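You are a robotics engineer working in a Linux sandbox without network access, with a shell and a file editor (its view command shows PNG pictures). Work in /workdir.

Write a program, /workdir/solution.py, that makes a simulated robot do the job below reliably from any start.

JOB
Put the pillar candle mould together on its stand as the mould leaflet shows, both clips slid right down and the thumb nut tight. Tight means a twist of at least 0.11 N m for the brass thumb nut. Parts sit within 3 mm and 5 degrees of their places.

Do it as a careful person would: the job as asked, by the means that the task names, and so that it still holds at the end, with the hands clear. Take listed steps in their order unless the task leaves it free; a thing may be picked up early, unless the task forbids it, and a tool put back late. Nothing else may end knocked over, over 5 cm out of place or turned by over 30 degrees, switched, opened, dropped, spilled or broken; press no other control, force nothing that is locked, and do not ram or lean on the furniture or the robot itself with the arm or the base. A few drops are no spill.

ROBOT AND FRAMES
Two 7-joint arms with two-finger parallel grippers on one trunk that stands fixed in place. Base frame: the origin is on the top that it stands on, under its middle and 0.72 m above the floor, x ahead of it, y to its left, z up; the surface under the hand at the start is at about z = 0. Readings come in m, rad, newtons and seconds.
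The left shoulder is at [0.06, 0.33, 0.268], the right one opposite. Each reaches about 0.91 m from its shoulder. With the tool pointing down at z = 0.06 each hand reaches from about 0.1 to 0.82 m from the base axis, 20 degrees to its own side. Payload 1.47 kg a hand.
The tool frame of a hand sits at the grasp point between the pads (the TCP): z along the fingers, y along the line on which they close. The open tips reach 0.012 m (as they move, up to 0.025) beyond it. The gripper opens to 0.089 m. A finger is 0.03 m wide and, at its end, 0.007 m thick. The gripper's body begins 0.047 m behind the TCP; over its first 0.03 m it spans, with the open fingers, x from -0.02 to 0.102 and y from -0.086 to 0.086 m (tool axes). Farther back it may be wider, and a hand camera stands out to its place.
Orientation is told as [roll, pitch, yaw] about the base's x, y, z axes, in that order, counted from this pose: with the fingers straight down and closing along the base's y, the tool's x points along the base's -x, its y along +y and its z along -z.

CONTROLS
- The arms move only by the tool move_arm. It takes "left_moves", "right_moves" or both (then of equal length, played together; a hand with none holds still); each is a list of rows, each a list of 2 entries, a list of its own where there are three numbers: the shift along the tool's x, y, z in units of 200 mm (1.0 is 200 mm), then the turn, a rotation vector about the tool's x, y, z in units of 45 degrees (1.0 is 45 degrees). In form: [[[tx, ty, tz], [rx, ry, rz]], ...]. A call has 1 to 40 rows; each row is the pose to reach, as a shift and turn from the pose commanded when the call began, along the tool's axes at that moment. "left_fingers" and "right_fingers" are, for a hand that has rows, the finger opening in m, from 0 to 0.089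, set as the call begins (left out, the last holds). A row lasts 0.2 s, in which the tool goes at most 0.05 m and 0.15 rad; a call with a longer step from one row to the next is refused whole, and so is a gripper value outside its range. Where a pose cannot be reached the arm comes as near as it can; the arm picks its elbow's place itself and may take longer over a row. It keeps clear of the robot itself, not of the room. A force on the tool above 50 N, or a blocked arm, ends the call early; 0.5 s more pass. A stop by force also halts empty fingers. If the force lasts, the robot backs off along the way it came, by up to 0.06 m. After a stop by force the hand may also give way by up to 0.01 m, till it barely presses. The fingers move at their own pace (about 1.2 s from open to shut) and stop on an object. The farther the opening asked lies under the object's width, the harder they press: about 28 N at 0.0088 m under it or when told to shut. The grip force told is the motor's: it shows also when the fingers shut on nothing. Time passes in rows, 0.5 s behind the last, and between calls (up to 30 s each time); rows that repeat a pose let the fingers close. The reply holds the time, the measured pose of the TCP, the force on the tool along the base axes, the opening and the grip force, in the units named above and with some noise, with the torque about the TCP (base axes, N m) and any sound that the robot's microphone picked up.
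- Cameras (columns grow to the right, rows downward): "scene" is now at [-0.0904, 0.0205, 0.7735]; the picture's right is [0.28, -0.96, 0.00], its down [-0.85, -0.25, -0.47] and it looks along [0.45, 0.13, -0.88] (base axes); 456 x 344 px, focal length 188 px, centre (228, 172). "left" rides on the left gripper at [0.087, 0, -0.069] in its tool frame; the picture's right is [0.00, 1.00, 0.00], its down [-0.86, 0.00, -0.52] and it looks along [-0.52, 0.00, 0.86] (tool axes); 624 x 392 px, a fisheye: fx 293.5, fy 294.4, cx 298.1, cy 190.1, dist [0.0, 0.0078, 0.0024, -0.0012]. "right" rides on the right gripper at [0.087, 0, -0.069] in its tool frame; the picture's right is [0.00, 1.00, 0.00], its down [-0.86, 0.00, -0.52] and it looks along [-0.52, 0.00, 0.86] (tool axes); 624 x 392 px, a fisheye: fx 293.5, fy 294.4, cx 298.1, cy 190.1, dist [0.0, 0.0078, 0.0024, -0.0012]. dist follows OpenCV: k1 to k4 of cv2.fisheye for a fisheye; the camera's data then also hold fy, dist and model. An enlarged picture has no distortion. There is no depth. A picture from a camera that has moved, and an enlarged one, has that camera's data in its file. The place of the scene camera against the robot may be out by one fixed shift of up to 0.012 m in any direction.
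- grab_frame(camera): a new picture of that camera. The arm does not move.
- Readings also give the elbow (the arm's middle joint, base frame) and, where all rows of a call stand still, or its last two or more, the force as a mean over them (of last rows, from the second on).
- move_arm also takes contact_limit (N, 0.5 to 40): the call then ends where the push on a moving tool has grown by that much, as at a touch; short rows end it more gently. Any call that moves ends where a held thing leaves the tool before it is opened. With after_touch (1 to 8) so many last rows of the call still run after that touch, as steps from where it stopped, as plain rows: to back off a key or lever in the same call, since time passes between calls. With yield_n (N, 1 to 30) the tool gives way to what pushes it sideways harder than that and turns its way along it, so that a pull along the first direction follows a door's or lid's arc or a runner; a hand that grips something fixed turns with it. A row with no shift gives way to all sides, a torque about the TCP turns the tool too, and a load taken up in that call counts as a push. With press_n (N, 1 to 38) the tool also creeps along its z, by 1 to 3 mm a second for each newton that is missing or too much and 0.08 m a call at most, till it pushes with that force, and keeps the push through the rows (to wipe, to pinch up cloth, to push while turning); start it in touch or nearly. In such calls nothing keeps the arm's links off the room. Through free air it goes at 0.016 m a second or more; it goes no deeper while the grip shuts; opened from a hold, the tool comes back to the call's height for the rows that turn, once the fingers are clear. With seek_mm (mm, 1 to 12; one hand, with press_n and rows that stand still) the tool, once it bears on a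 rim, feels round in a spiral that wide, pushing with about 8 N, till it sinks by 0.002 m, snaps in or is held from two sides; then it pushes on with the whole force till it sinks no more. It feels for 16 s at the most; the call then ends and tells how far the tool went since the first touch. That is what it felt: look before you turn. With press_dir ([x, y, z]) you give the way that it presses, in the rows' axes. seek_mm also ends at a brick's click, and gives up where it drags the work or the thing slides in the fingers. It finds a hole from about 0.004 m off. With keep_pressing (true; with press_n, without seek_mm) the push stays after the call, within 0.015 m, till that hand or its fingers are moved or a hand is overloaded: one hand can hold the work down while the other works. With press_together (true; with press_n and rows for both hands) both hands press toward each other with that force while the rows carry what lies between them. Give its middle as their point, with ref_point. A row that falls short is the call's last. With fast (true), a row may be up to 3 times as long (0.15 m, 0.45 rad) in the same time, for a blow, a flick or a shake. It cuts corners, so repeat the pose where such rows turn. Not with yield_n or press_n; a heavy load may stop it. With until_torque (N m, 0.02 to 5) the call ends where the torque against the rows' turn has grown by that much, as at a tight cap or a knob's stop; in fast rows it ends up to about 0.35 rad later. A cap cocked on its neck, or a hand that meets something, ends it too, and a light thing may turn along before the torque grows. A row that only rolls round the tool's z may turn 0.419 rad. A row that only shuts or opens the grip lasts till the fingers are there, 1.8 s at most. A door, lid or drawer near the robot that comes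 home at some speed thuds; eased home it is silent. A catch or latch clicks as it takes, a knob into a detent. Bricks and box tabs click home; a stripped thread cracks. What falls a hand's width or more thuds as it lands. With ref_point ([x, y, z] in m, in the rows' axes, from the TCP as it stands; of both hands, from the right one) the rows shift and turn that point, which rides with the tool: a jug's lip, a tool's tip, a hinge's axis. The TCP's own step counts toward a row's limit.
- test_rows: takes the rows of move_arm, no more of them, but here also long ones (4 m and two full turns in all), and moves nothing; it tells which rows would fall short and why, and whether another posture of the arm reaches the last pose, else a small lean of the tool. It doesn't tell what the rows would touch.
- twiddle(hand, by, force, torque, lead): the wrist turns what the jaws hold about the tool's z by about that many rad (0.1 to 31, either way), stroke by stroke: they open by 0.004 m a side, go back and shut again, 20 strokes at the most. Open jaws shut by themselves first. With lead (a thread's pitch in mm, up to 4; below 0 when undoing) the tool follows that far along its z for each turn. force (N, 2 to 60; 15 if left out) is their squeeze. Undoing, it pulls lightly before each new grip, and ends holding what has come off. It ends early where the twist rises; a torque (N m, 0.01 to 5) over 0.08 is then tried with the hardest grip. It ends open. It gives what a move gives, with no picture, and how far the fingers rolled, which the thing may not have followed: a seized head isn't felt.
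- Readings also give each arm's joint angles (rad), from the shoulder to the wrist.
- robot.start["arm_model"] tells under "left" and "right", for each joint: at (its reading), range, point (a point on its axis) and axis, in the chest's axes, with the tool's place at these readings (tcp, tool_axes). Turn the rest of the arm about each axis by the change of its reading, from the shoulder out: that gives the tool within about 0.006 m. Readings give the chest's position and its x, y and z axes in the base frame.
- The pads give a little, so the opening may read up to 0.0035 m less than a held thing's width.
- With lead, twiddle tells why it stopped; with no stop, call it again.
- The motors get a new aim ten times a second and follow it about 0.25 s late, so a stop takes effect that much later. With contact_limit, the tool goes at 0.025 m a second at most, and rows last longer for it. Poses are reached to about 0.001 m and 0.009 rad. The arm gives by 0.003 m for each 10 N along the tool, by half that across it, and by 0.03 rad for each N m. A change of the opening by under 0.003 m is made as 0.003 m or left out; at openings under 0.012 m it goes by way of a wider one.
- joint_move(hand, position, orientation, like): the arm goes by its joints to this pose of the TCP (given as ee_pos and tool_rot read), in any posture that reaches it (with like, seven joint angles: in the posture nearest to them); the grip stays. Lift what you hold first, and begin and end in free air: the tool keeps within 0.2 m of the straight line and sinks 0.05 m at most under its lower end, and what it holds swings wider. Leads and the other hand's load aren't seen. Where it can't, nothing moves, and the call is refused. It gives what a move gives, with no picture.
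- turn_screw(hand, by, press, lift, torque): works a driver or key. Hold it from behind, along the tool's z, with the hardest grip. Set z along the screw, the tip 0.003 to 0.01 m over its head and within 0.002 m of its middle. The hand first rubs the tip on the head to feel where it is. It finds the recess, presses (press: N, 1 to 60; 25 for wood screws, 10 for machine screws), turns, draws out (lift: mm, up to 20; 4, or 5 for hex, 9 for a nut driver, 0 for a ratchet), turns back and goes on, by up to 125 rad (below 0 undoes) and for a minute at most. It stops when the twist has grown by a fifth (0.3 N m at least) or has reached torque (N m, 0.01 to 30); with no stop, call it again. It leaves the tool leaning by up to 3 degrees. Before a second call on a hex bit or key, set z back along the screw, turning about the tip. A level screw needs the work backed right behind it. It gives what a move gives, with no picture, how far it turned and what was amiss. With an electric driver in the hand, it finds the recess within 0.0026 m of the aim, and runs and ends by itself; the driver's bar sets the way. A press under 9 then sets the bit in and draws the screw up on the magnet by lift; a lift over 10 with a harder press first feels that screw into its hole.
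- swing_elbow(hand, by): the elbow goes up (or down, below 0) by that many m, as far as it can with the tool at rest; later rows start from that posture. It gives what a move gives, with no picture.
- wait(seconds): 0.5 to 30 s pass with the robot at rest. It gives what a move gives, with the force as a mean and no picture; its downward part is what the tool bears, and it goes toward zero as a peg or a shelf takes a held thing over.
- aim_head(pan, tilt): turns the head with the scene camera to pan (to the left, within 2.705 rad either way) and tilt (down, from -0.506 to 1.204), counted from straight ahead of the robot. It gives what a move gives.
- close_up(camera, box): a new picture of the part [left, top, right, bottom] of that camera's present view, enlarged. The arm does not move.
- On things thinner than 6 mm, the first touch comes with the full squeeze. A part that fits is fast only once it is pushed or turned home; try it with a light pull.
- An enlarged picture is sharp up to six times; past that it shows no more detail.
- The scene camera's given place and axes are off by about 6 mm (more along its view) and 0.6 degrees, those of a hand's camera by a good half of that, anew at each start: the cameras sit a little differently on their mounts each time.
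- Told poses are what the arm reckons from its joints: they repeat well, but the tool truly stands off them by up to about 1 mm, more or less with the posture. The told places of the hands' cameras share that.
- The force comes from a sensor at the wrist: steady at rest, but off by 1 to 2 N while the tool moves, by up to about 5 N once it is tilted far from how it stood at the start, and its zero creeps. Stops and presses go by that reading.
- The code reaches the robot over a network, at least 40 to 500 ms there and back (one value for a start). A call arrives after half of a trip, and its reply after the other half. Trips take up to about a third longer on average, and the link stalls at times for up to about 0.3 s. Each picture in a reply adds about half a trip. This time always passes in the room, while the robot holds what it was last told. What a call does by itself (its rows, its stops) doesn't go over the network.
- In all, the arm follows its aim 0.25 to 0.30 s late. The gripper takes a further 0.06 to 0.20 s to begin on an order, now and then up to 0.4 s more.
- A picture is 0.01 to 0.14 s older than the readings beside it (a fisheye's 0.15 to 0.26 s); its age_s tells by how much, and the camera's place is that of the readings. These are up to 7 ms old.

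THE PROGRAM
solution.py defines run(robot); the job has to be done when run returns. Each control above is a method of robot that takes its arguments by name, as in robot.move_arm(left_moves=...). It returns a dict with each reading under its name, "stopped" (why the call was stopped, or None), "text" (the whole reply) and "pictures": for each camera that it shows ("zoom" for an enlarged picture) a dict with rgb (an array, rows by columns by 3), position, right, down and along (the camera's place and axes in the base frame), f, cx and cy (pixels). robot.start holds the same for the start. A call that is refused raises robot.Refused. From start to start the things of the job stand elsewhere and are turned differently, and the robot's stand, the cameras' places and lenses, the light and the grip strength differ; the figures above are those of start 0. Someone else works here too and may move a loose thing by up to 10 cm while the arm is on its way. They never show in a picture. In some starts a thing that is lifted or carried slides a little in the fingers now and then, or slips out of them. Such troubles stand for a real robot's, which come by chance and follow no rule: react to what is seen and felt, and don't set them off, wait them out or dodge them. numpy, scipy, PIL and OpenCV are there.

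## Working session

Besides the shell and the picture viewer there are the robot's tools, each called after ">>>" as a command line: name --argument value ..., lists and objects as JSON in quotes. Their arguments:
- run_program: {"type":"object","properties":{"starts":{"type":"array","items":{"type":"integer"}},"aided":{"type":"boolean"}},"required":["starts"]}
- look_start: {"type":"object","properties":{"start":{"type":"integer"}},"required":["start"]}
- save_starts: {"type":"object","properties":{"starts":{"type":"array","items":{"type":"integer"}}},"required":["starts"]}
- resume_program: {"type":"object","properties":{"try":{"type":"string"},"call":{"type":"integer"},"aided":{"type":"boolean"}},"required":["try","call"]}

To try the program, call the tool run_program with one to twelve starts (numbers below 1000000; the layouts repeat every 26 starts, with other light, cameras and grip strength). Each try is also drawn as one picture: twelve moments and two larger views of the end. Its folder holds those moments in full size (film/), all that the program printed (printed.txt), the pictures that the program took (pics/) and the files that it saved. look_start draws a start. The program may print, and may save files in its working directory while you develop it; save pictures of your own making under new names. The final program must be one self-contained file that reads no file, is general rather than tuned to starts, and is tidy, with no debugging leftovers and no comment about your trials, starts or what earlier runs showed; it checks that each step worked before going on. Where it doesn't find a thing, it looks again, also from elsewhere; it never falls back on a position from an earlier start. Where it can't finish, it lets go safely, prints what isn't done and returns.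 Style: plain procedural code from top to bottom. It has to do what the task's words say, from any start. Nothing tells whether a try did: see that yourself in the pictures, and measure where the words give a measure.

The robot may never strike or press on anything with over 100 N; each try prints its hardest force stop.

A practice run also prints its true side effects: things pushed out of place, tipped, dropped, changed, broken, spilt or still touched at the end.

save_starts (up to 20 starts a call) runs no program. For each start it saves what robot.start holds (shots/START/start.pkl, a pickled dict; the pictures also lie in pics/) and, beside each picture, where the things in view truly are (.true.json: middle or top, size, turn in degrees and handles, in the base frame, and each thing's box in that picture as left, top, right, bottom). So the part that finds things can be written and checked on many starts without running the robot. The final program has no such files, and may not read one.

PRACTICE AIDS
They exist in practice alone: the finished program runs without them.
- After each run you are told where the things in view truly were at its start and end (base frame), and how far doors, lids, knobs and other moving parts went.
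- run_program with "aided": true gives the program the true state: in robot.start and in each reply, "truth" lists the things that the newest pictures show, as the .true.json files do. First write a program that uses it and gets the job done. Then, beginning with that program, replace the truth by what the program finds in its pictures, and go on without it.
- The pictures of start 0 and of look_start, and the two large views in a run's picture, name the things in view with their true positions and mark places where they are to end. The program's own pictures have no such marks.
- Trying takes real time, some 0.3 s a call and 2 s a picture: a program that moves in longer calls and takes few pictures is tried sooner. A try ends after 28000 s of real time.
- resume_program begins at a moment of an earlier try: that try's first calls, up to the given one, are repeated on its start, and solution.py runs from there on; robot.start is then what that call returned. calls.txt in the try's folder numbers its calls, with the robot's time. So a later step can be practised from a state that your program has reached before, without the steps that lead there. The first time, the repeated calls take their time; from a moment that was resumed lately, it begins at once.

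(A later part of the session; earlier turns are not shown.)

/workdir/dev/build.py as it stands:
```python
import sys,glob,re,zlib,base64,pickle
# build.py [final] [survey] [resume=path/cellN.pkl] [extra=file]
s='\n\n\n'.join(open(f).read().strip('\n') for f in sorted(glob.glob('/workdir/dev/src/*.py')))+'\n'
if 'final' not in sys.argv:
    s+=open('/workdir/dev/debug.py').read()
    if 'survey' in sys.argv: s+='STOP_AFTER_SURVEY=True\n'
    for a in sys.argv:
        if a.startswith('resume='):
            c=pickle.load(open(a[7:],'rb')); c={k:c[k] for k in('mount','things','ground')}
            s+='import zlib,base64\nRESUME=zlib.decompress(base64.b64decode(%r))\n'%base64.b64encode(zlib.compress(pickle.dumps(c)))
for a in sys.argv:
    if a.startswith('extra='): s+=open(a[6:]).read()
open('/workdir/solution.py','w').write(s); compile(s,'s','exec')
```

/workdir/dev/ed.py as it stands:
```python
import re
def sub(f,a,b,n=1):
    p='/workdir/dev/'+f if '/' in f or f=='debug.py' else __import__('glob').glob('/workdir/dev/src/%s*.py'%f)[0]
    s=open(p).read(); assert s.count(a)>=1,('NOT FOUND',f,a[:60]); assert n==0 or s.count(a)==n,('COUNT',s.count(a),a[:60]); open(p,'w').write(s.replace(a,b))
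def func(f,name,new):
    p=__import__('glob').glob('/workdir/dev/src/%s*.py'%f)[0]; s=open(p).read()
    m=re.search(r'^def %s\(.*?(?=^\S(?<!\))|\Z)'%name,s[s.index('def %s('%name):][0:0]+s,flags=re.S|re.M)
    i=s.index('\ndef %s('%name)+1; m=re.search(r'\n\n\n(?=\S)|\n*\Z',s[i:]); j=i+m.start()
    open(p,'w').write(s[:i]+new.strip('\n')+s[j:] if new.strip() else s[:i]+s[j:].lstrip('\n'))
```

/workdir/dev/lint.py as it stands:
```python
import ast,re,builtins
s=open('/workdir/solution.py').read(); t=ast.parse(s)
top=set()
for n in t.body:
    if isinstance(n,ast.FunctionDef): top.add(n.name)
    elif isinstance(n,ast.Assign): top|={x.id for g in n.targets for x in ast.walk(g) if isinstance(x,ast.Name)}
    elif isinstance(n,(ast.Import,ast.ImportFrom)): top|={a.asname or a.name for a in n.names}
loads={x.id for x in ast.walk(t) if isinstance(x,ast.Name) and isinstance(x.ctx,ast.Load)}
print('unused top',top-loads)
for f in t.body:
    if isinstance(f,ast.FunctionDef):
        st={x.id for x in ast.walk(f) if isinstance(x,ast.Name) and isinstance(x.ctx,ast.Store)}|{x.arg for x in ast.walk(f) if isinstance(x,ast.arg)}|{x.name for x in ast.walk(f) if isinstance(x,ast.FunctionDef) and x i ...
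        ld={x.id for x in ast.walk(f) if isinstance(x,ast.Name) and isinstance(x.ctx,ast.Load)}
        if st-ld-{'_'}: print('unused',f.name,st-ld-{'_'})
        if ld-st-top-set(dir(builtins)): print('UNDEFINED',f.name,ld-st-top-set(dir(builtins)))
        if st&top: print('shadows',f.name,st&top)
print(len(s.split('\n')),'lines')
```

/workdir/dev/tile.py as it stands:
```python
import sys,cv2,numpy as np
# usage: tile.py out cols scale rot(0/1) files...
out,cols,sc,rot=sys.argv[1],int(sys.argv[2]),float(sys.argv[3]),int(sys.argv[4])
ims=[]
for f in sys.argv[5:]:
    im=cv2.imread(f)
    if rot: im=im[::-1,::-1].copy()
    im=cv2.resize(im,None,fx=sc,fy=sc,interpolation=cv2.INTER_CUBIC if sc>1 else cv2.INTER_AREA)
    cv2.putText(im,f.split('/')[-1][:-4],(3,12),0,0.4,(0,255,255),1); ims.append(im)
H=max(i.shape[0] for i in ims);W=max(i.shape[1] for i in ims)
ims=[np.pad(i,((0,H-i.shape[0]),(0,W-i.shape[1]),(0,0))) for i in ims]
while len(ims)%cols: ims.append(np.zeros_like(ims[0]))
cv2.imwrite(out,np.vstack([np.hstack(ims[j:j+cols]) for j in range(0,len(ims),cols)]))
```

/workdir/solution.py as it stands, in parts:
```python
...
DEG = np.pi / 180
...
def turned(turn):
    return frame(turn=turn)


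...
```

```bash
cd /workdir; for d in runs/060_*; do echo == $d; grep -E "twiddle|tighten|leant|TRACE" $d/log.txt | cut -c1-260; done; echo; grep -n "clip" runs/060_start16205/log.txt | head -5 | cut -c1-200; awk '/ADVANCE clip/,/ADVANCE bar/' runs/060_start16205/log.txt | cut -c1-220
```

```text
== runs/060_start16205
[306]       twiddle ['fingers rolled: 17.628', 'strokes: 7']
[312]       twiddle ['fingers rolled: 17.279', 'strokes: 7']
[318]       twiddle ['fingers rolled: 2.932', 'strokes: 4', 'stopped: the twist at the wrist rose to the torque asked for']
[328]     tighten 0.270 [0.01, 0.04, 0.26, 0.28, 0.3, 0.01] grip 28.3
== runs/060_start244918
[331]       twiddle ['fingers rolled: 19.199', 'strokes: 7']
[338]       twiddle ['fingers rolled: 18.291', 'strokes: 8', 'stopped: the twist at the wrist rose to the torque asked for']
[348]     tighten 0.270 [0.0, -0.03, 0.29, 0.28, 0.24, -0.01] grip 26.8
== runs/060_start422821
[366]       twiddle ['fingers rolled: 19.199', 'strokes: 7']
[373]       twiddle ['fingers rolled: 18.309', 'strokes: 8', 'stopped: the twist at the wrist rose to the torque asked for']
[384]     tighten 0.210 [0.01, 0.15, 0.25, 0.27, 0.09, 0.3, 0.01] grip 28.1
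== runs/060_start436286
[358]       twiddle ['fingers rolled: 19.199', 'strokes: 7']
[365]       twiddle ['fingers rolled: 18.309', 'strokes: 8', 'stopped: the twist at the wrist rose to the torque asked for']
[375]     tighten 0.213 [0.01, -0.03, 0.22, 0.25, 0.2, 0.0] grip 28.2
== runs/060_start530674
[357]       twiddle ['fingers rolled: 19.199', 'strokes: 7']
[364]       twiddle ['fingers rolled: 18.309', 'strokes: 8', 'stopped: the twist at the wrist rose to the torque asked for']
[377]     tighten 0.270 [0.01, 0.05, 0.15, 0.24, 0.1, 0.23, 0.3, 0.31, 0.0] grip 26.2
== runs/060_start732821
[424]       twiddle ['fingers rolled: 19.199', 'strokes: 7']
[431]       twiddle ['fingers rolled: 18.309', 'strokes: 8', 'stopped: the twist at the wrist rose to the torque asked for']
[442]     tighten 0.213 [0.01, -0.03, 0.18, 0.21, 0.21, 0.25, 0.02] grip 28.2
== runs/060_start753265
[305]       twiddle ['fingers rolled: 19.199', 'strokes: 7']
[312]       twiddle ['fingers rolled: 18.553', 'strokes: 8', 'stopped: the twist at the wrist rose to the torque asked for']
[327]     tighten 0.230 [0.0, -0.05, 0.06, 0.0, 0.01, 0.11, 0.15, 0.23, 0.2, 0.26, 0.0] grip 21.2
== runs/060_start886378
[350]       twiddle ['fingers rolled: 19.199', 'strokes: 7']
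[357]       twiddle ['fingers rolled: 18.291', 'strokes: 8', 'stopped: the twist at the wrist rose to the torque asked for']
[371]     tighten 0.237 [0.01, -0.04, 0.02, 0.02, 0.11, 0.16, 0.2, 0.26, 0.28, 0.01] grip 21.3

19:[33]     m009 search clip 0.67 v=1.0 [238.1, -570.7, 4.3] [-0.1, -0.1, -80.5] 1.1s
21:[37]     m010 search clip 0.74 v=1.0 [249.4, -634.6, 5.2] [-0.1, -0.1, -80.4] 0.7s
27:[50] FOUND ['stand', 'seal', 'collar', 'half', 'half', 'clip', 'socket', 'clip', 'socket', 'nut', 'bar'] MISSING []
96:[162] ADVANCE clip t=305.0 real=373
97:[164] fitting_plan clip [238.3, -570.3, 4.8] [-0.1, -0.1, -80.4] 6.6s right w 19 grip [15.4, 0.0, 57.8] [180.0, 15.0, 0.0] goal [184.6, -427.1, 22.0] [0.0, 0.0, -90.1] tilts [15, 15]
[162] ADVANCE clip t=305.0 real=373
[164] fitting_plan clip [238.3, -570.3, 4.8] [-0.1, -0.1, -80.4] 6.6s right w 19 grip [15.4, 0.0, 57.8] [180.0, 15.0, 0.0] goal [184.6, -427.1, 22.0] [0.0, 0.0, -90.1] tilts [15, 15]
[164]   pick_up
[166]     m040 clip  0.74 d=0.7mm 0.3deg [250.0, -634.6, 6.0] [-0.1, -0.2, -80.2]  
[166]     unseen nut
[167]     m041 bar  0.97 d=0.9mm 0.8deg [124.8, -683.1, 6.5] [0.3, 0.2, 122.1] sure 40 
[168]     m042 clip  0.91 d=1.7mm 1.2deg [238.7, -568.7, 5.4] [-0.2, 1.1, -80.2]  
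[171]     m043 clip  0.90 d=0.3mm 0.3deg [238.6, -568.6, 5.7] [-0.1, 1.3, -80.3]  
[174]     m044 clip held 0.86 d=1.9mm 0.3deg [238.7, -570.5, 36.1] [-0.0, 1.1, -80.5]  
[174]   fit_on
[176]     m045 clip held 0.85 d=0.9mm 0.4deg [182.8, -426.3, 105.0] [-0.6, 0.3, -89.6]  
[177]     sight [0.0, -0.1, -0.0]
[177]   lower_into
[182]       move right [185.2, -442.3, 78.4] err [-0.3, -1.2, -0.0] F [-3.7, 1.2, 13.7] open 0.0189 {'press_n': 15.0} elbow 0.51
[184]       move right [184.1, -440.9, 77.3] err [-1.1, 1.4, -1.1] F [0.2, 0.5, -0.6] open 0.0297 {} elbow 0.51
[186]     m046 clip  0.87 d=2.0mm 0.4deg [184.0, -426.6, 20.7] [-0.1, -0.6, -90.0]  
[188] ADVANCE clip t=352.1 real=451
[188] ADVANCE clip t=352.1 real=451
[190] fitting_plan clip [250.0, -634.6, 6.0] [-0.1, -0.2, -80.2] 3.3s right w 12 grip [0.0, -6.7, 85.0] [180.0, 15.0, -90.0] goal [184.6, -351.5, 39.0] [0.0, 0.0, 89.9] tilts [15, 15]
[190]   pick_up
[192]     m047 nut  0.91 d=3.0mm 0.4deg [180.4, -701.8, 6.7] [0.3, 0.1, 8.5]  
[192]     unseen bar
[193]     m048 clip  0.95 d=3.6mm 1.1deg [246.8, -635.1, 7.6] [-1.2, 0.1, -80.4]  
[196]     m049 clip  0.93 d=1.2mm 0.5deg [247.4, -635.2, 6.6] [-0.7, 0.1, -80.4]  
[199]     m050 clip held 0.82 d=0.5mm 0.4deg [247.6, -634.8, 36.6] [-0.5, -0.1, -80.6]  
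[199]   fit_on
[202]     m051 clip held 0.90 d=0.9mm 0.5deg [183.8, -351.3, 106.0] [0.5, -0.2, 90.2]  
[203]     sight [-0.0, -0.0, -0.1]
[203]   lower_into
[212] ADVANCE clip t=398.5 real=516
[212]   push_down
[218]       move right [177.6, -351.8, 120.3] err [0.2, -0.2, -1.8] F [-2.4, 0.2, 7.4] open 0.0 {'press_n': 6.0} elbow 0.55
[220]     m052 clip  0.84 d=4.5mm 3.6deg [188.2, -351.8, 24.7] [-1.4, -0.1, 93.2]  
[222]   inspect
[223]       refused right 6 right hand would fall short: row 5, 6 (row 5: the arm would meet the robot's body; short by 0.06 m and 0.384 rad; no clear posture reaches the last pose from here)
[226]     m053 clip  0.92 d=4.7mm 1.4deg [184.8, -352.1, 21.5] [-0.0, 0.1, 93.4]  
[227] ADVANCE collar t=430.3 real=550
[229] fitting_plan collar [140.5, -92.7, 5.9] [0.2, 0.0, -6.3] 4.8s right w 59 grip [-0.0, 4.2, 31.5] [180.0, 15.0, 90.0] goal [184.6, -389.3, 87.0] [0.0, 0.0, -90.1] tilts [15, 15]
[229]   pick_up
[231]     m054 collar  0.97 d=1.0mm 0.1deg [139.7, -93.3, 5.7] [0.1, 0.0, -6.3]  
[234]     m055 collar  0.95 d=0.5mm 0.2deg [139.4, -93.7, 5.4] [0.2, 0.0, -6.3]  
[237]     m056 collar held 0.89 d=0.5mm 0.0deg [137.9, -93.7, 35.3] [0.1, -0.0, -6.3]  
[237]   fit_on
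[239]     m057 collar held 0.92 d=0.6mm 0.3deg [184.6, -388.9, 144.0] [-0.5, -0.2, -90.1]  
[240]     sight [-0.1, -0.3, -0.3]
[240]   lower_into
[245]       move right [190.3, -389.9, 118.2] err [1.8, 0.0, 0.2] F [-0.7, -1.0, 4.7] open 0.0585 {'press_n': 6.0} elbow 0.48
[249]     m058 collar  0.96 d=0.3mm 0.1deg [185.5, -389.4, 86.5] [-0.1, 0.0, -90.0]  
[251] ADVANCE collar t=476.7 real=616
[251] ADVANCE bar t=476.7 real=616
```

```bash
cd /workdir && for d in runs/03[3-9]_* runs/060_*; do [ -f $d/log.txt ] || continue; s=${d##*start}; out=$(awk '/ADVANCE clip/,/ADVANCE collar/' $d/log.txt | awk '/push_down/{p=1} p' | grep -E "push_down|m[0-9]+ clip|move|PRINT|plan" | cut -c1-170); [ -n "$out" ] && echo "== $d layout $((s%26))" && echo "$out" | head -12; done; sed -n '/^def open_gap/,/^def surroundings/p;/^def open_seats/,/^def regrip_cost/p' dev/final_v1.py; sed -n '/^def half_solid/,/^def drilled/p' dev/final_v1.py; grep -n "^SEATS" -A8 dev/final_v1.py
```

```text
== runs/034_start111 layout 7
[394]   push_down
[395]       move right [313.5, -423.0, 330.1] err [-0.2, -0.7, 0.1] F [1.0, 1.0, -0.6] open 0.0 {} elbow 0.48 hardest press of base, trunk or arm so far: 50 N stops so fa
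[397]       move right [177.2, -351.9, 180.5] err [-0.5, 0.1, -0.6] F [0.1, -0.3, -0.9] open 0.0 {} elbow 0.53 hardest press of base, trunk or arm so far: 50 N stops so f
[398]       move right [177.9, -352.3, 137.6] err [0.2, -0.3, -0.7] F [-0.4, -0.1, -1.0] open 0.0 {'contact_limit': 6} elbow 0.54 hardest press of base, trunk or arm so f
[399]       move right [177.9, -352.2, 121.2] err [0.4, -0.4, -0.9] F [0.2, -0.1, -0.8] open 0.0 {'contact_limit': 20} elbow 0.55 hardest press of base, trunk or arm so f
[400]       move right [178.8, -352.1, 119.9] err [1.3, -0.3, -2.2] F [-5.6, 0.3, 19.8] open 0.0 {'press_n': 20.0} elbow 0.55 hardest press of base, trunk or arm so far: 
[401]       move right [176.7, -352.1, 210.0] err [-1.0, -0.1, -1.1] F [-0.2, 0.1, -1.1] open 0.0 {} elbow 0.53 hardest press of base, trunk or arm so far: 50 N stops so 
[402]     m108 clip  0.83 d=2.7mm 2.5deg [187.4, -351.8, 23.1] [-0.6, -0.1, 87.6]  
[403]       move right [312.9, -422.1, 328.6] err [-0.8, 0.2, -1.4] F [0.5, 0.7, -0.9] open 0.0 {} elbow 0.48 hardest press of base, trunk or arm so far: 50 N stops so fa
[404]       move right [313.0, -422.0, 328.6] err [-0.7, 0.3, -1.4] F [0.5, 0.7, -0.9] open 0.0889 {} elbow 0.48 hardest press of base, trunk or arm so far: 50 N stops so
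== runs/034_start59 layout 7
[316]   push_down
[317]       move right [313.3, -422.0, 329.8] err [-0.4, 0.2, -0.2] F [0.3, 0.4, 0.0] open 0.0 {} elbow 0.48 hardest press of base, trunk or arm so far: 69 N stops so far
[319]       move right [176.7, -351.5, 180.7] err [-0.7, 0.5, -0.4] F [0.3, 0.5, 0.5] open 0.0 {} elbow 0.53 hardest press of base, trunk or arm so far: 69 N stops so far
[320]       move right [177.3, -352.0, 136.1] err [-0.1, -0.0, -0.1] F [0.5, 0.6, 0.5] open 0.0 {'contact_limit': 6} elbow 0.54 hardest press of base, trunk or arm so far
[321]       move right [177.3, -351.8, 121.7] err [-0.1, 0.2, -0.4] F [0.3, 0.6, 0.4] open 0.0 {'contact_limit': 20} elbow 0.55 hardest press of base, trunk or arm so far
[322]       move right [178.5, -351.7, 120.0] err [1.1, 0.3, -2.1] F [-4.8, -0.9, 21.8] open 0.0 {'press_n': 20.0} elbow 0.55 hardest press of base, trunk or arm so far: 
[323]       move right [176.6, -352.3, 210.0] err [-0.8, -0.3, -1.1] F [0.3, 0.7, 0.6] open 0.0 {} elbow 0.53 hardest press of base, trunk or arm so far: 69 N stops so fa
[324]     m079 clip  0.87 d=1.4mm 2.2deg [184.8, -350.7, 22.5] [-0.1, -0.0, 87.9]  
[325]       move right [313.1, -422.5, 329.4] err [-0.6, -0.3, -0.6] F [0.4, 0.5, -0.1] open 0.0 {} elbow 0.48 hardest press of base, trunk or arm so far: 69 N stops so f
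[326]       move right [313.1, -422.6, 329.2] err [-0.6, -0.4, -0.8] F [0.4, 0.6, -0.1] open 0.0888 {} elbow 0.48 hardest press of base, trunk or arm so far: 69 N stops s
== runs/034_start85 layout 7
[199]   push_down
[205]       move right [177.4, -352.1, 88.6] err [-0.1, -0.1, -33.5] F [-6.7, 1.7, 19.5] open 0.0 {'press_n': 20.0} elbow 0.55
[207]     m051 clip  0.85 d=4.8mm 1.5deg [188.5, -352.1, 24.9] [-1.4, -0.2, 89.9]  
[213]     m052 clip  0.90 d=6.9mm 1.9deg [183.2, -351.3, 20.5] [0.5, -0.4, 89.8]  
== runs/036_start111 layout 7
[215]   push_down
[221]       move right [178.3, -352.1, 120.2] err [0.5, -0.2, -1.9] F [-1.8, -0.1, 6.6] open 0.0 {'press_n': 6.0} elbow 0.55
[223]     m053 clip  0.89 d=4.8mm 1.4deg [188.6, -352.4, 25.0] [-1.4, -0.1, 90.4]  
[229]     m054 clip  0.94 d=5.8mm 1.6deg [184.2, -352.0, 21.2] [0.2, -0.3, 90.5]  
== runs/036_start137 layout 7
[211]   push_down
[217]       move right [179.2, -352.5, 120.1] err [1.0, -0.2, -2.0] F [-1.0, 0.9, 7.0] open 0.0 {'press_n': 6.0} elbow 0.55
[219]     m051 clip  0.88 d=0.9mm 0.7deg [185.0, -352.0, 22.8] [-0.4, 0.1, 90.4]  
== runs/036_start163 layout 7
[354]   push_down
[360]       move right [178.7, -351.8, 120.2] err [1.0, 0.2, -1.9] F [-1.5, 0.2, 6.0] open 0.0 {'press_n': 6.0} elbow 0.55
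[362]     m087 clip  0.88 d=2.5mm 0.3deg [186.5, -352.1, 24.1] [0.0, 0.2, 90.2]  
== runs/036_start59 layout 7
[308]   push_down
[314]       move right [178.1, -352.1, 120.4] err [0.6, -0.3, -1.7] F [-0.6, 0.7, 5.0] open 0.0 {'press_n': 6.6} elbow 0.55
[316]     m084 clip  0.85 d=3.1mm 4.7deg [187.3, -351.5, 23.6] [-0.7, -0.1, 85.4]  
[322]     m085 clip  0.93 d=4.6mm 1.1deg [184.2, -350.8, 20.3] [0.4, -0.2, 85.8]  
[329]     m086 clip  0.77 d=7.7mm 2.8deg [191.0, -349.9, 23.8] [-1.7, -0.7, 87.6]  
[330] fitting_plan clip [191.0, -349.9, 23.8] [-1.7, -0.7, 87.6] 0.6s NONE
[330] shifting_plan clip [191.0, -349.9, 23.8] [-1.7, -0.7, 87.6] 0.4s NONE
[375] PRINT Setback: there is no way to grip the clip.
[379]     m088 clip  0.96 d=2.2mm 0.6deg [184.4, -351.2, 20.8] [0.4, -0.4, 85.8]  
[397]     m092 clip  0.93 d=0.3mm 0.1deg [184.2, -351.0, 20.9] [0.5, -0.4, 85.9]  
[398] fitting_plan clip [184.2, -351.0, 20.9] [0.5, -0.4, 85.9] 0.6s NONE
[400] shifting_plan clip [184.2, -351.0, 20.9] [0.5, -0.4, 85.9] 2.8s right w 19 grip [30.2, 0.0, 62.2] [180.0, 55.0, -0.0] goal [379.5, -346.5, 0.0] [0.0, 0.0, 120.0] ti
== runs/060_start16205 layout 7
[212]   push_down
[218]       move right [177.6, -351.8, 120.3] err [0.2, -0.2, -1.8] F [-2.4, 0.2, 7.4] open 0.0 {'press_n': 6.0} elbow 0.55
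[220]     m052 clip  0.84 d=4.5mm 3.6deg [188.2, -351.8, 24.7] [-1.4, -0.1, 93.2]  
[226]     m053 clip  0.92 d=4.7mm 1.4deg [184.8, -352.1, 21.5] [-0.0, 0.1, 93.4]  
def open_gap(width):
    return min(WIDE, width + 10 * MM)


@cache
def grips_for(kind):
    """Tool poses in the part's frame, with the width held, a cost, and a number shared by like grips."""
    grips, family = [], 0
    for middle, axis, width, (level, upright) in PINCHES[kind]:
        face = np.array([(x * level, 0, z * upright) for x in np.linspace(-1, 1, 5) for z in np.linspace(-1, 1, 9)])
        lever = norm(np.array(middle) - SHAPES[kind]["middle"] / MM)
        for tilt in range(-180, 180, 5):
            placings = []
            for aside, depth in product((0, -5, 5, -9, 9, -13, 13, -15.5, 15.5), (-1, 0.5, 1.5, 2.5, 3.5, 5, 7, 10)):
                touched = carry(frame((aside, 0, -depth), -tilt * DEG * Y), face)
                inside = np.minimum(16 - abs(touched[:, 0]), -touched[:, 2])
                if inside.max() > 1.4:
                    span = norm(np.ptp(touched[inside > 0], axis=0))
                    cost = 6 / min(inside.max(), 8) + 5 / np.clip(span, 1, 14) + 0.015 * abs(aside) + 0.01 * lever
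                    placings.append((cost, frame((-aside * MM, 0, depth * MM - tip_reach(width * MM)))))
            for spin, side in product(range(0, 180, 15) if kind in ROUND else [0], (0, np.pi)):
                base = frame(np.array(middle) * MM, spin * DEG * Z) @ turned(np.cross(Y, axis) * np.pi / 2)
                base = base @ DOWNWARD @ turned(side * Z) @ turned(tilt * DEG * Y)
                family += 1
                grips += [(base @ placing, width * MM, cost, family) for cost, placing in sorted(placings, key=first)]
    return [np.array(column) for column in zip(*grips)]


def surroundings(cell, thing):
def open_seats(cell, kind):
    seats = [stand_pose(cell) @ seat for seat in SEATS[kind]]
    taken = [thing["pose"] for thing in things_of(cell, kind) if not thing["loose"]]
    return [seat for seat in seats if not any(len(seats) == 1 or apart(seat, pose)[1] < 1 for pose in taken)]


def release_pose(kind, seat):
    """Where the fingers let a part go: the seal just on the rod, the nut on the thread, a half leaning back."""
    if kind == "half":
        return seat @ frame(0.026 * Y, -3 * DEG * X) @ frame(-0.0258 * Y)
    return raised(seat, {"seal": 0.1145, "nut": 0.004}.get(kind, 0))


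def fitting_plan(cell, thing):
    """A way to take the part from where it lies straight onto the stand, or None.

    The seat nearer to the arm is the harder one and comes first. A clip may be let go early and pushed home.
    """
    if thing["pose"][2, 2] < 0.7:
        return None
    kind, maps, options = thing["kind"], surroundings(cell, thing), []
    spins = range(0, 360, 15 if kind in ROUND else 180 if kind == "bar" else 360)
    for seat, early in product(open_seats(cell, kind), (0, 0.017) if kind == "clip" else (0,)):
        middle = carry(seat, SHAPES[kind]["middle"])
        distance = min(0.2, norm((middle - shoulder(cell, nearest_hand(cell, middle)))[:2]))
        end = raised(release_pose(kind, seat), early)
        goals = [(40 * distance + 200 * early, end @ turned(spin * DEG * Z)) for spin in spins]
        options += [(cost, dict(plan, seat=seat)) for cost, plan in carry_options(cell, thing, maps, goals, 42 * DEG)
                    if kind != "half" or plan["width"] > 0.05]
    return best_option(cell, maps, options)


def regrip_cost(cell, thing, maps, goal):
def half_solid():
    """Origin at the foot of the mould's axis, y toward the round back. The beads taper at the top."""
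    outer = [(27.9 * np.cos(a), 27.9 * np.sin(a)) for a in np.linspace(0.1077, np.pi - 0.1077, 25)]
    inner = [(24.85 * np.cos(a), 24.85 * np.sin(a)) for a in np.linspace(np.pi - 0.008, 0.008, 25)]
    levels = [(z, [(40, bead), (36, bead), (36, 3), *outer, (-36, 3), (-36, bead), (-40, bead),
                   (-40, 0.2), (-37, 0.2), (-36, 0.2), *inner, (36, 0.2), (37, 0.2), (40, 0.2)])
              for z, bead in ((0, 5.5), (74, 5.5), (80, 3.05))]
    return extrude(*levels)


def clip_solid():
    """Origin under the middle, the closed back toward x. The slot flares at both ends."""
    levels = []
    for z, flare in ((0, 1.2), (2, 0), (68, 0), (70, 1.2)):
        jaw = [(2.8, 6.1 + flare), (-2.4, 6.1 + flare), (-2.4, 3.7 + flare), (-5.9, 3.7 + flare), (-5.9, 9.5),
               (5.8, 9.5)]
        contour = jaw + [(x, -y) for x, y in jaw[::-1]]
        levels.append((z, contour[3:] + contour[:3]))
    return extrude(*levels)


def drilled(length, width, profile):
252:SEATS = {
253-    "seal": [frame((0, 0, 0.014))],
254-    "half": [turned(a * Z) @ frame((0, 0, 0.014)) for a in (0, np.pi)],
255-    "clip": [turned(a * Z) @ frame((0.0378, 0, 0.022)) for a in (0, np.pi)],
256-    "collar": [frame((0, 0, 0.087))],
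257-    "bar": [frame((0, 0, 0.112))],
258-    "nut": [frame((0, 0, 0.122))],
259-}
260-ROD_TIP = 0.132
```

```bash
cd /workdir && python3 dev/tile.py dev/a.png 2 1 0 runs/060_start16205/m052.jpg runs/060_start16205/m053.jpg; sed -n 200,228p runs/060_start16205/calls.txt; ls runs/060_start16205/*.pkl | grep cell
```

```text
200 377.1 s move_arm
201 378.4 s move_arm
202 378.4 s close_up
203 378.7 s close_up
204 379.9 s move_arm
205 381.1 s move_arm
206 384.5 s move_arm
207 387.7 s move_arm
208 388.8 s move_arm
209 390.2 s move_arm
210 392.5 s move_arm
211 395.5 s move_arm
212 398.5 s move_arm
213 402.6 s move_arm
214 402.7 s test_rows
215 406.0 s move_arm
216 408.2 s move_arm
217 410.8 s move_arm
218 413.4 s move_arm
219 416.3 s move_arm
220 416.4 s close_up
221 420.2 s move_arm
222 423.9 s move_arm
223 424.1 s test_rows
224 424.1 s test_rows
225 426.8 s move_arm
226 426.9 s close_up
227 430.3 s move_arm
228 433.7 s move_arm
runs/060_start16205/cell120.pkl
runs/060_start16205/cell139.pkl
runs/060_start16205/cell162.pkl
runs/060_start16205/cell188.pkl
runs/060_start16205/cell212.pkl
runs/060_start16205/cell227.pkl
runs/060_start16205/cell251.pkl
runs/060_start16205/cell276.pkl
runs/060_start16205/cell299.pkl
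runs/060_start16205/cell50.pkl
runs/060_start16205/cell75.pkl
runs/060_start16205/cell85.pkl
runs/060_start16205/cell95.pkl
```

View /workdir/dev/a.png

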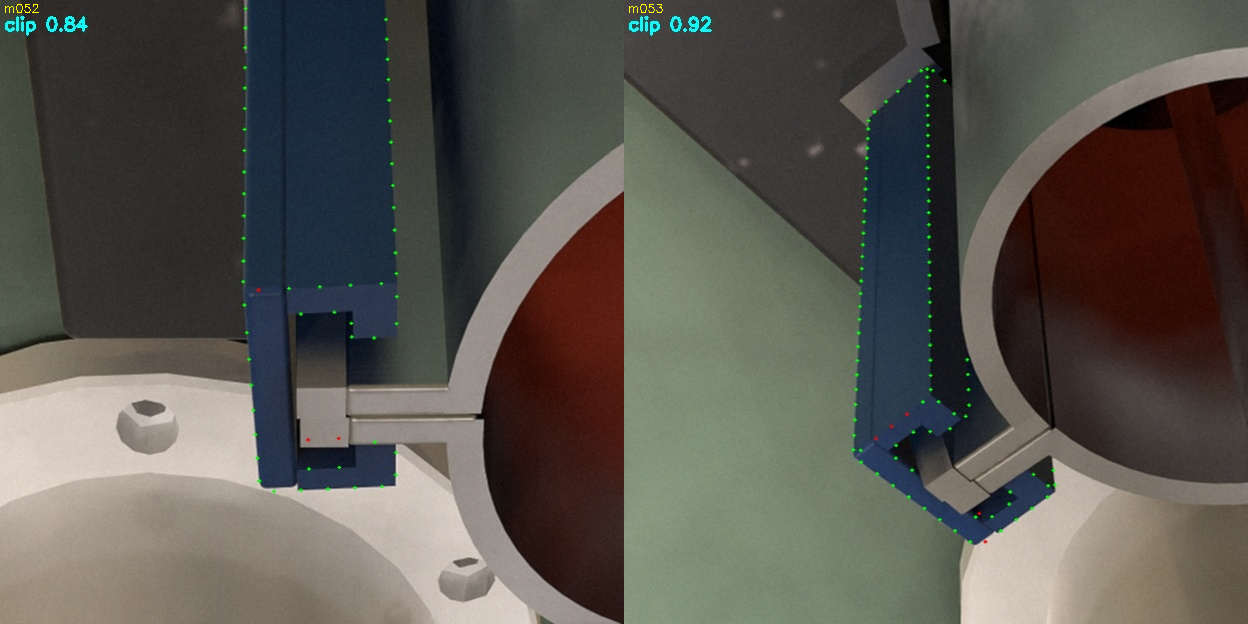

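```bash
cd /workdir && python3 - <<'EOF'
import sys; sys.path.insert(0,'dev')
from ed import sub
sub('60','turned(2 * DEG * Z)])[hand + "_moment"]','turned(1.5 * DEG * Z)])[hand + "_moment"]')
sub('60','len(twists) < 40','len(twists) < 45')
EOF
python3 dev/build.py final && python3 dev/lint.py; cp solution.py dev/final_v2.py; md5sum solution.py; diff dev/final_v1.py solution.py
```

```text
unused top {'run'}
UNDEFINED tidy_up {'trouble'}
UNDEFINED run {'trouble'}
1851 lines
916d66a599cd929b3b3ec604a6e022a8  solution.py
1421c1421,1422
< NUT_TORQUE = 0.16  # N m, with a margin over the 0.11 that counts as tight
---
> SNUG_TORQUE = 0.15  # N m, at which the nut has been run down; 0.11 counts as tight
> FIRM_TORQUE = 0.2  # N m, to which it is then tightened, unless the fingers slip first
1674a1676,1689
> def tighten(cell, hand, gap):
>     """Grip the nut and turn it in small steps; gives the most twist that it bore over three of them.
> 
>     Single readings jump as the pads ride over the nut's corners, so one alone doesn't show that it is tight.
>     """
>     zero, twists, borne = cell["reading"][hand + "_moment"][2], [0, 0], 0
>     set_fingers(cell, hand, 0)
>     while borne < FIRM_TORQUE and len(twists) < 45:
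>         twists.append(send(cell, hand, [cell["aim"][hand] @ turned(1.5 * DEG * Z)])[hand + "_moment"][2] - zero)
>         borne = max(borne, np.mean(twists[-3:]))
>     set_fingers(cell, hand, gap)
>     return borne
> 
> 
1681c1696,1697
<     for _ in range(8):
---
>     snug = tight = False
>     for _ in range(10):
1683a1700,1704
>         expect(seated(cell, nut) or not snug, "the nut binds before it is down")
>         if tight:
>             measure(cell, hand, things_of(cell, "bar")[0], 2 * MM, 5 * DEG)
>             park(cell, hand)
>             return
1687c1708,1712
<         reply = note(cell, cell["robot"].twiddle(hand=hand, by=25, lead=THREAD_PITCH, torque=NUT_TORQUE))
---
>         if snug:
>             snug = tight = tighten(cell, hand, gap) >= SNUG_TORQUE
>         else:
>             reply = note(cell, cell["robot"].twiddle(hand=hand, by=25, lead=THREAD_PITCH, torque=SNUG_TORQUE))
>             snug = "torque" in (reply["stopped"] or "")
1689,1693d1713
<         if "torque" in (reply["stopped"] or ""):
<             expect(measure(cell, hand, nut) and seated(cell, nut), "the nut is tight before it is down")
<             measure(cell, hand, things_of(cell, "bar")[0], 2 * MM, 5 * DEG)
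<             park(cell, hand)
<             return
```

>>> run_program --starts '[526444,379017,438869,216410,158002,243169,570640,310811]'

```text
start 526444: the program ran to its end; ended at 954 s after 410 calls; force stops 0; side effects: none; picture: runs/061_start526444/film.png
truly, at the start (base frame, m): red rubber seal middle [0.231, 0.3, 0.012], turned -103.0 degrees; mould half middle [0.346, 0.236, 0.014], turned 99.0 degrees; blue mould clip middle [0.26, -0.2, 0.041], turned -90.0 degrees; mould half middle [0.162, 0.406, 0.046], turned 114.0 degrees; blue mould clip middle [0.26, -0.135, 0.041], turned -90.0 degrees; yellow pouring collar middle [0.112, 0.23, 0.016], turned -114.0 degrees; centring bar middle [0.262, -0.245, 0.011], turned -178.0 degrees; brass thumb nut middle [0.164, -0.259, 0.012], turned 101.0 degrees; mould leaflet middle [0.51, -0.263, 0.133], turned -86.0 degrees; mould stand middle [0.185, 0.01, 0.066], turned -90.0 degrees; mould clip board middle [0.21, -0.2, 0.012], turned -90.0 degrees; mould shell board middle [0.21, 0.335, 0.003], turned -90.0 degrees
truly, at the end (base frame, m): red rubber seal middle [0.185, 0.01, 0.02], turned 180.0 degrees; mould half middle [0.199, 0.01, 0.054], turned -90.0 degrees; blue mould clip middle [0.186, 0.047, 0.057], turned 90.0 degrees; mould half middle [0.171, 0.009, 0.054], turned 90.0 degrees; blue mould clip middle [0.185, -0.028, 0.057], turned -90.0 degrees; yellow pouring collar middle [0.185, 0.01, 0.099], turned 173.0 degrees; centring bar middle [0.185, 0.01, 0.117], turned 89.0 degrees; brass thumb nut middle [0.185, 0.01, 0.128], turned 152.0 degrees; drilled craft stick middle [0.27, 0.548, 0.015], turned -90.0 degrees; mould leaflet middle [0.51, -0.263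, 0.133], turned -86.0 degrees; mould shell board middle [0.21, 0.335, 0.003], turned -90.0 degrees; drilled craft stick middle [0.27, 0.596, 0.015], turned -90.0 degrees; sticky-footed wick middle [0.15, 0.551, 0.037], turned 0.0 degrees; stick board middle [0.27, 0.62, 0.007], turned -90.0 degrees; drilled craft stick middle [0.27, 0.644, 0.015], turned -90.0 degrees; sticky-footed wick middle [0.15, 0.597, 0.037], turned 0.0 degrees
Setback: a part slipped out of the fingers on the way.
Setback: the nut did not come up with the hand.
The mould is assembled and the nut is tight.

start 379017: the program ran to its end; ended at 975 s after 483 calls; force stops 0; side effects: none; picture: runs/061_start379017/film.png
truly, at the start (base frame, m): red rubber seal middle [0.298, 0.165, 0.01], turned -150.0 degrees; mould half middle [0.148, 0.425, 0.014], turned -127.0 degrees; blue mould clip middle [0.309, -0.255, 0.041], turned -86.0 degrees; mould half middle [0.227, 0.242, 0.046], turned 174.0 degrees; blue mould clip middle [0.304, -0.19, 0.041], turned -86.0 degrees; yellow pouring collar middle [0.329, 0.242, 0.019], turned -90.0 degrees; centring bar middle [0.335, -0.369, 0.008], turned 5.0 degrees; brass thumb nut middle [0.218, -0.362, 0.012], turned -75.0 degrees; mould leaflet middle [0.537, -0.274, 0.133], turned -86.0 degrees; mould stand middle [0.235, -0.04, 0.066], turned -90.0 degrees; mould clip board middle [0.259, -0.258, 0.012], turned -86.0 degrees
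truly, at the end (base frame, m): red rubber seal middle [0.235, -0.04, 0.02], turned -117.0 degrees; mould half middle [0.222, -0.041, 0.054], turned 91.0 degrees; blue mould clip middle [0.235, -0.002, 0.057], turned 90.0 degrees; mould half middle [0.249, -0.041, 0.054], turned -89.0 degrees; blue mould clip middle [0.236, -0.079, 0.057], turned -90.0 degrees; yellow pouring collar middle [0.235, -0.041, 0.099], turned -130.0 degrees; centring bar middle [0.235, -0.04, 0.117], turned 90.0 degrees; brass thumb nut middle [0.235, -0.04, 0.128], turned -31.0 degrees; drilled craft stick middle [0.32, 0.498, 0.015], turned -90.0 degrees; sticky-footed wick middle [0.2, 0.501, 0.037], turned 0.0 degrees; drilled craft stick middle [0.32, 0.546, 0.015], turned -90.0 degrees; sticky-footed wick middle [0.2, 0.547, 0.037], turned 0.0 degrees; stick board middle [0.32, 0.57, 0.007], turned -90.0 degrees; drilled craft stick middle [0.32, 0.594, 0.015], turned -90.0 degrees; mould shell board middle [0.26, 0.285, 0.003], turned -90.0 degrees; mould leaflet middle [0.537, -0.274, 0.133], turned -86.0 degrees
Setback: there is no way to grip the half.
The mould is assembled and the nut is tight.

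start 438869: the program ran to its end; ended at 1319 s after 685 calls; force stops 0; side effects: none; picture: runs/061_start438869/film.png
truly, at the start (base frame, m): red rubber seal middle [0.298, 0.165, 0.01], turned -150.0 degrees; mould half middle [0.148, 0.425, 0.014], turned -127.0 degrees; blue mould clip middle [0.309, -0.255, 0.041], turned -86.0 degrees; mould half middle [0.227, 0.242, 0.046], turned 174.0 degrees; blue mould clip middle [0.304, -0.19, 0.041], turned -86.0 degrees; yellow pouring collar middle [0.329, 0.242, 0.019], turned -90.0 degrees; centring bar middle [0.335, -0.369, 0.008], turned 5.0 degrees; brass thumb nut middle [0.218, -0.362, 0.012], turned -75.0 degrees; mould leaflet middle [0.537, -0.274, 0.133], turned -86.0 degrees; mould stand middle [0.235, -0.04, 0.066], turned -90.0 degrees; mould clip board middle [0.259, -0.258, 0.012], turned -86.0 degrees; mould shell board middle [0.26, 0.285, 0.003], turned -90.0 degrees
truly, at the end (base frame, m): red rubber seal middle [0.235, -0.04, 0.02], turned -117.0 degrees; mould half middle [0.249, -0.04, 0.054], turned -90.0 degrees; blue mould clip middle [0.236, -0.001, 0.057], turned 90.0 degrees; mould half middle [0.221, -0.04, 0.054], turned 89.0 degrees; blue mould clip middle [0.235, -0.078, 0.057], turned -90.0 degrees; yellow pouring collar middle [0.236, -0.041, 0.099], turned -132.0 degrees; centring bar middle [0.235, -0.04, 0.117], turned 90.0 degrees; brass thumb nut middle [0.235, -0.04, 0.128], turned -67.0 degrees; drilled craft stick middle [0.32, 0.498, 0.015], turned -90.0 degrees; sticky-footed wick middle [0.2, 0.501, 0.037], turned 0.0 degrees; drilled craft stick middle [0.32, 0.546, 0.015], turned -90.0 degrees; sticky-footed wick middle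 [0.2, 0.547, 0.037], turned 0.0 degrees; stick board middle [0.32, 0.57, 0.007], turned -90.0 degrees; drilled craft stick middle [0.32, 0.594, 0.015], turned -90.0 degrees; mould shell board middle [0.26, 0.285, 0.003], turned -90.0 degrees; mould leaflet middle [0.537, -0.274, 0.133], turned -86.0 degrees
Setback: the half did not come up with the hand.
Setback: a part slipped out of the fingers on the way.
Setback: a part slipped out of the fingers on the way.
Setback: there is no way to grip the half.
Setback: a part slipped out of the fingers on the way.
The mould is assembled and the nut is tight.

start 216410: the program ran to its end; ended at 877 s after 367 calls; force stops 0; side effects: none; picture: runs/061_start216410/film.png
truly, at the start (base frame, m): red rubber seal middle [0.3, 0.179, 0.011], turned 122.0 degrees; mould half middle [0.175, 0.384, 0.045], turned 93.0 degrees; blue mould clip middle [0.31, -0.25, 0.041], turned -90.0 degrees; mould half middle [0.289, 0.324, 0.046], turned -11.0 degrees; blue mould clip middle [0.31, -0.185, 0.041], turned -90.0 degrees; yellow pouring collar middle [0.173, 0.188, 0.017], turned -25.0 degrees; centring bar middle [0.242, -0.169, 0.011], turned -59.0 degrees; brass thumb nut middle [0.197, -0.369, 0.006], turned 45.0 degrees; mould leaflet middle [0.565, -0.333, 0.133], turned -87.0 degrees; mould clip board middle [0.26, -0.25, 0.012], turned -90.0 degrees; mould stand middle [0.235, -0.04, 0.066], turned -90.0 degrees
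truly, at the end (base frame, m): red rubber seal middle [0.235, -0.04, 0.02], turned 142.0 degrees; mould half middle [0.222, -0.04, 0.054], turned 89.0 degrees; blue mould clip middle [0.236, -0.001, 0.057], turned 89.0 degrees; mould half middle [0.249, -0.04, 0.054], turned -91.0 degrees; blue mould clip middle [0.236, -0.078, 0.057], turned -91.0 degrees; yellow pouring collar middle [0.235, -0.04, 0.099], turned -24.0 degrees; centring bar middle [0.235, -0.04, 0.117], turned -90.0 degrees; brass thumb nut middle [0.235, -0.04, 0.128], turned 162.0 degrees; drilled craft stick middle [0.32, 0.498, 0.015], turned -90.0 degrees; sticky-footed wick middle [0.2, 0.501, 0.037], turned 0.0 degrees; drilled craft stick middle [0.32, 0.546, 0.015], turned -90.0 degrees; sticky-footed wick middle [0.2, 0.547, 0.037], turned 0.0 degrees; stick board middle [0.32, 0.57, 0.007], turned -90.0 degrees; mould leaflet middle [0.565, -0.333, 0.133], turned -87.0 degrees; drilled craft stick middle [0.32, 0.594, 0.015], turned -90.0 degrees; mould shell board middle [0.247, 0.285, 0.003], turned -87.0 degrees
Setback: a part slipped out of the fingers on the way.
The mould is assembled and the nut is tight.

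start 158002: the program ran to its end; ended at 819 s after 342 calls; force stops 0; side effects: none; picture: runs/061_start158002/film.png
truly, at the start (base frame, m): red rubber seal middle [0.244, 0.215, 0.012], turned -67.0 degrees; mould half middle [0.175, 0.335, 0.04], turned 83.0 degrees; blue mould clip middle [0.299, -0.232, 0.041], turned -87.0 degrees; mould half middle [0.312, 0.218, 0.046], turned -79.0 degrees; blue mould clip middle [0.296, -0.167, 0.041], turned -87.0 degrees; yellow pouring collar middle [0.307, 0.326, 0.016], turned -17.0 degrees; centring bar middle [0.181, -0.164, 0.011], turned 24.0 degrees; brass thumb nut middle [0.242, -0.261, 0.012], turned -87.0 degrees; mould leaflet middle [0.526, -0.309, 0.133], turned -95.0 degrees; mould clip board middle [0.249, -0.234, 0.012], turned -87.0 degrees; mould stand middle [0.235, -0.04, 0.066], turned -90.0 degrees; mould shell board middle [0.273, 0.2, 0.003], turned -64.0 degrees
truly, at the end (base frame, m): red rubber seal middle [0.235, -0.04, 0.02], turned -120.0 degrees; mould half middle [0.222, -0.04, 0.054], turned 90.0 degrees; blue mould clip middle [0.235, -0.001, 0.057], turned 89.0 degrees; mould half middle [0.249, -0.04, 0.054], turned -90.0 degrees; blue mould clip middle [0.235, -0.078, 0.057], turned -90.0 degrees; yellow pouring collar middle [0.235, -0.04, 0.099], turned -114.0 degrees; centring bar middle [0.235, -0.04, 0.117], turned -90.0 degrees; brass thumb nut middle [0.235, -0.04, 0.128], turned -75.0 degrees; drilled craft stick middle [0.32, 0.498, 0.015], turned -90.0 degrees; sticky-footed wick middle [0.2, 0.501, 0.037], turned 0.0 degrees; drilled craft stick middle [0.32, 0.546, 0.015], turned -90.0 degrees; mould leaflet middle [0.526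, -0.309, 0.133], turned -95.0 degrees; sticky-footed wick middle [0.2, 0.547, 0.037], turned 0.0 degrees; stick board middle [0.32, 0.57, 0.007], turned -90.0 degrees; drilled craft stick middle [0.32, 0.594, 0.015], turned -90.0 degrees; sticky-footed wick middle [0.2, 0.593, 0.037], turned 0.0 degrees
Setback: the collar is not between the fingers.
The mould is assembled and the nut is tight.

start 243169: the program ran to its end; ended at 752 s after 311 calls; force stops 0; side effects: none; picture: runs/061_start243169/film.png
truly, at the start (base frame, m): red rubber seal middle [0.296, -0.204, 0.012], turned 165.0 degrees; mould half middle [0.192, -0.05, 0.046], turned -125.0 degrees; blue mould clip middle [0.293, -0.643, 0.041], turned -81.0 degrees; mould half middle [0.316, -0.062, 0.046], turned 171.0 degrees; blue mould clip middle [0.282, -0.578, 0.041], turned -81.0 degrees; yellow pouring collar middle [0.172, -0.225, 0.016], turned -56.0 degrees; centring bar middle [0.225, -0.61, 0.011], turned 179.0 degrees; brass thumb nut middle [0.184, -0.755, 0.012], turned 50.0 degrees; mould shell board middle [0.266, -0.13, 0.003], turned -92.0 degrees; drilled craft stick middle [0.32, 0.098, 0.015], turned -90.0 degrees; drilled craft stick middle [0.32, 0.146, 0.015], turned -90.0 degrees; mould clip board middle [0.244, -0.651, 0.012], turned -81.0 degrees; sticky-footed wick middle [0.2, 0.101, 0.037], turned 0.0 degrees; stick board middle [0.32, 0.17, 0.007], turned -90.0 degrees; drilled craft stick middle [0.32, 0.194, 0.015], turned -90.0 degrees; sticky-footed wick middle [0.2, 0.147, 0.037], turned 0.0 degrees
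truly, at the end (base frame, m): red rubber seal middle [0.235, -0.44, 0.02], turned 105.0 degrees; mould half middle [0.249, -0.441, 0.054], turned -90.0 degrees; blue mould clip middle [0.235, -0.402, 0.057], turned 90.0 degrees; mould half middle [0.222, -0.441, 0.054], turned 90.0 degrees; blue mould clip middle [0.235, -0.479, 0.057], turned -90.0 degrees; yellow pouring collar middle [0.235, -0.441, 0.099], turned -169.0 degrees; centring bar middle [0.235, -0.44, 0.117], turned 90.0 degrees; brass thumb nut middle [0.235, -0.44, 0.128], turned 81.0 degrees; pouring board middle [0.25, 0.45, 0.009], turned -90.0 degrees; mould stand middle [0.235, -0.44, 0.066], turned -90.0 degrees; drilled craft stick middle [0.32, 0.242, 0.015], turned -90.0 degrees; sticky-footed wick middle [0.2, 0.239, 0.037], turned 0.0 degrees; drilled craft stick middle [0.32, 0.194, 0.015], turned -90.0 degrees; mould clip board middle [0.244, -0.651, 0.012], turned -81.0 degrees; sticky-footed wick middle [0.2, 0.193, 0.037], turned 0.0 degrees; stick board middle [0.32, 0.17, 0.007], turned -90.0 degrees
The mould is assembled and the nut is tight.

start 570640: the program ran to its end; ended at 965 s after 376 calls; force stops 0; side effects: none; picture: runs/061_start570640/film.png
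truly, at the start (base frame, m): red rubber seal middle [0.357, 0.165, 0.012], turned -153.0 degrees; mould half middle [0.217, 0.3, 0.046], turned -155.0 degrees; blue mould clip middle [0.31, -0.3, 0.041], turned -90.0 degrees; mould half middle [0.329, 0.209, 0.027], turned -12.0 degrees; blue mould clip middle [0.31, -0.235, 0.041], turned -90.0 degrees; yellow pouring collar middle [0.226, 0.21, 0.019], turned -96.0 degrees; centring bar middle [0.289, -0.366, 0.011], turned 107.0 degrees; brass thumb nut middle [0.203, -0.419, 0.006], turned 50.0 degrees; mould clip board middle [0.26, -0.3, 0.012], turned -90.0 degrees; mould leaflet middle [0.532, -0.33, 0.133], turned -82.0 degrees; mould stand middle [0.235, -0.09, 0.066], turned -90.0 degrees; mould shell board middle [0.273, 0.211, 0.003], turned -96.0 degrees
truly, at the end (base frame, m): red rubber seal middle [0.235, -0.09, 0.02], turned 151.0 degrees; mould half middle [0.249, -0.09, 0.054], turned -90.0 degrees; blue mould clip middle [0.235, -0.052, 0.057], turned 90.0 degrees; mould half middle [0.221, -0.09, 0.054], turned 90.0 degrees; blue mould clip middle [0.235, -0.129, 0.057], turned -91.0 degrees; yellow pouring collar middle [0.235, -0.091, 0.099], turned -139.0 degrees; centring bar middle [0.235, -0.09, 0.117], turned -91.0 degrees; brass thumb nut middle [0.235, -0.09, 0.128], turned 179.0 degrees; drilled craft stick middle [0.32, 0.448, 0.015], turned -90.0 degrees; drilled craft stick middle [0.32, 0.496, 0.015], turned -90.0 degrees; sticky-footed wick middle [0.2, 0.451, 0.037], turned 0.0 degrees; mould leaflet middle [0.532, -0.33, 0.133], turned -82.0 degrees; sticky-footed wick middle [0.2, 0.497, 0.037], turned 0.0 degrees; drilled craft stick middle [0.32, 0.544, 0.015],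 turned -90.0 degrees; stick board middle [0.32, 0.52, 0.007], turned -90.0 degrees; sticky-footed wick middle [0.2, 0.543, 0.037], turned 0.0 degrees
The mould is assembled and the nut is tight.

start 310811: the program ran to its end; ended at 1007 s after 417 calls; force stops 0; side effects: none; picture: runs/061_start310811/film.png
truly, at the start (base frame, m): red rubber seal middle [0.275, -0.184, 0.012], turned 173.0 degrees; mould half middle [0.121, 0.004, 0.046], turned 69.0 degrees; blue mould clip middle [0.25, -0.635, 0.041], turned -80.0 degrees; mould half middle [0.262, -0.048, 0.046], turned 0.0 degrees; blue mould clip middle [0.239, -0.571, 0.041], turned -80.0 degrees; yellow pouring collar middle [0.14, -0.093, 0.019], turned -126.0 degrees; centring bar middle [0.124, -0.684, 0.011], turned -58.0 degrees; brass thumb nut middle [0.18, -0.703, 0.012], turned 10.0 degrees; mould shell board middle [0.197, -0.084, 0.003], turned -95.0 degrees; drilled craft stick middle [0.27, 0.148, 0.015], turned -90.0 degrees; mould clip board middle [0.201, -0.643, 0.012], turned -80.0 degrees; drilled craft stick middle [0.27, 0.196, 0.015], turned -90.0 degrees; stick board middle [0.27, 0.22, 0.007], turned -90.0 degrees; drilled craft stick middle [0.27, 0.244, 0.015], turned -90.0 degrees; sticky-footed wick middle [0.15, 0.151, 0.037], turned 0.0 degrees
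truly, at the end (base frame, m): red rubber seal middle [0.186, -0.39, 0.02], turned 126.0 degrees; mould half middle [0.171, -0.391, 0.054], turned 91.0 degrees; blue mould clip middle [0.184, -0.353, 0.057], turned 91.0 degrees; mould half middle [0.199, -0.39, 0.054], turned -89.0 degrees; blue mould clip middle [0.185, -0.428, 0.057], turned -89.0 degrees; yellow pouring collar middle [0.186, -0.39, 0.099], turned 120.0 degrees; centring bar middle [0.185, -0.39, 0.117], turned -90.0 degrees; brass thumb nut middle [0.185, -0.39, 0.128], turned 39.0 degrees; drilled craft stick middle [0.27, 0.292, 0.015], turned -90.0 degrees; mould stand middle [0.185, -0.39, 0.066], turned -90.0 degrees; pouring board middle [0.2, 0.5, 0.009], turned -90.0 degrees; drilled craft stick middle [0.27, 0.244, 0.015], turned -90.0 degrees; sticky-footed wick middle [0.15, 0.289, 0.037], turned 0.0 degrees; stick board middle [0.27, 0.22, 0.007], turned -90.0 degrees; drilled craft stick middle [0.27, 0.196, 0.015], turned -90.0 degrees; sticky-footed wick middle [0.15, 0.243, 0.037], turned 0.0 degrees
Setback: a part slipped out of the fingers on the way.
Setback: a part slipped out of the fingers on the way.
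The mould is assembled and the nut is tight.
```

```bash
cd /workdir; md5sum solution.py
```

```text
916d66a599cd929b3b3ec604a6e022a8  solution.py
```

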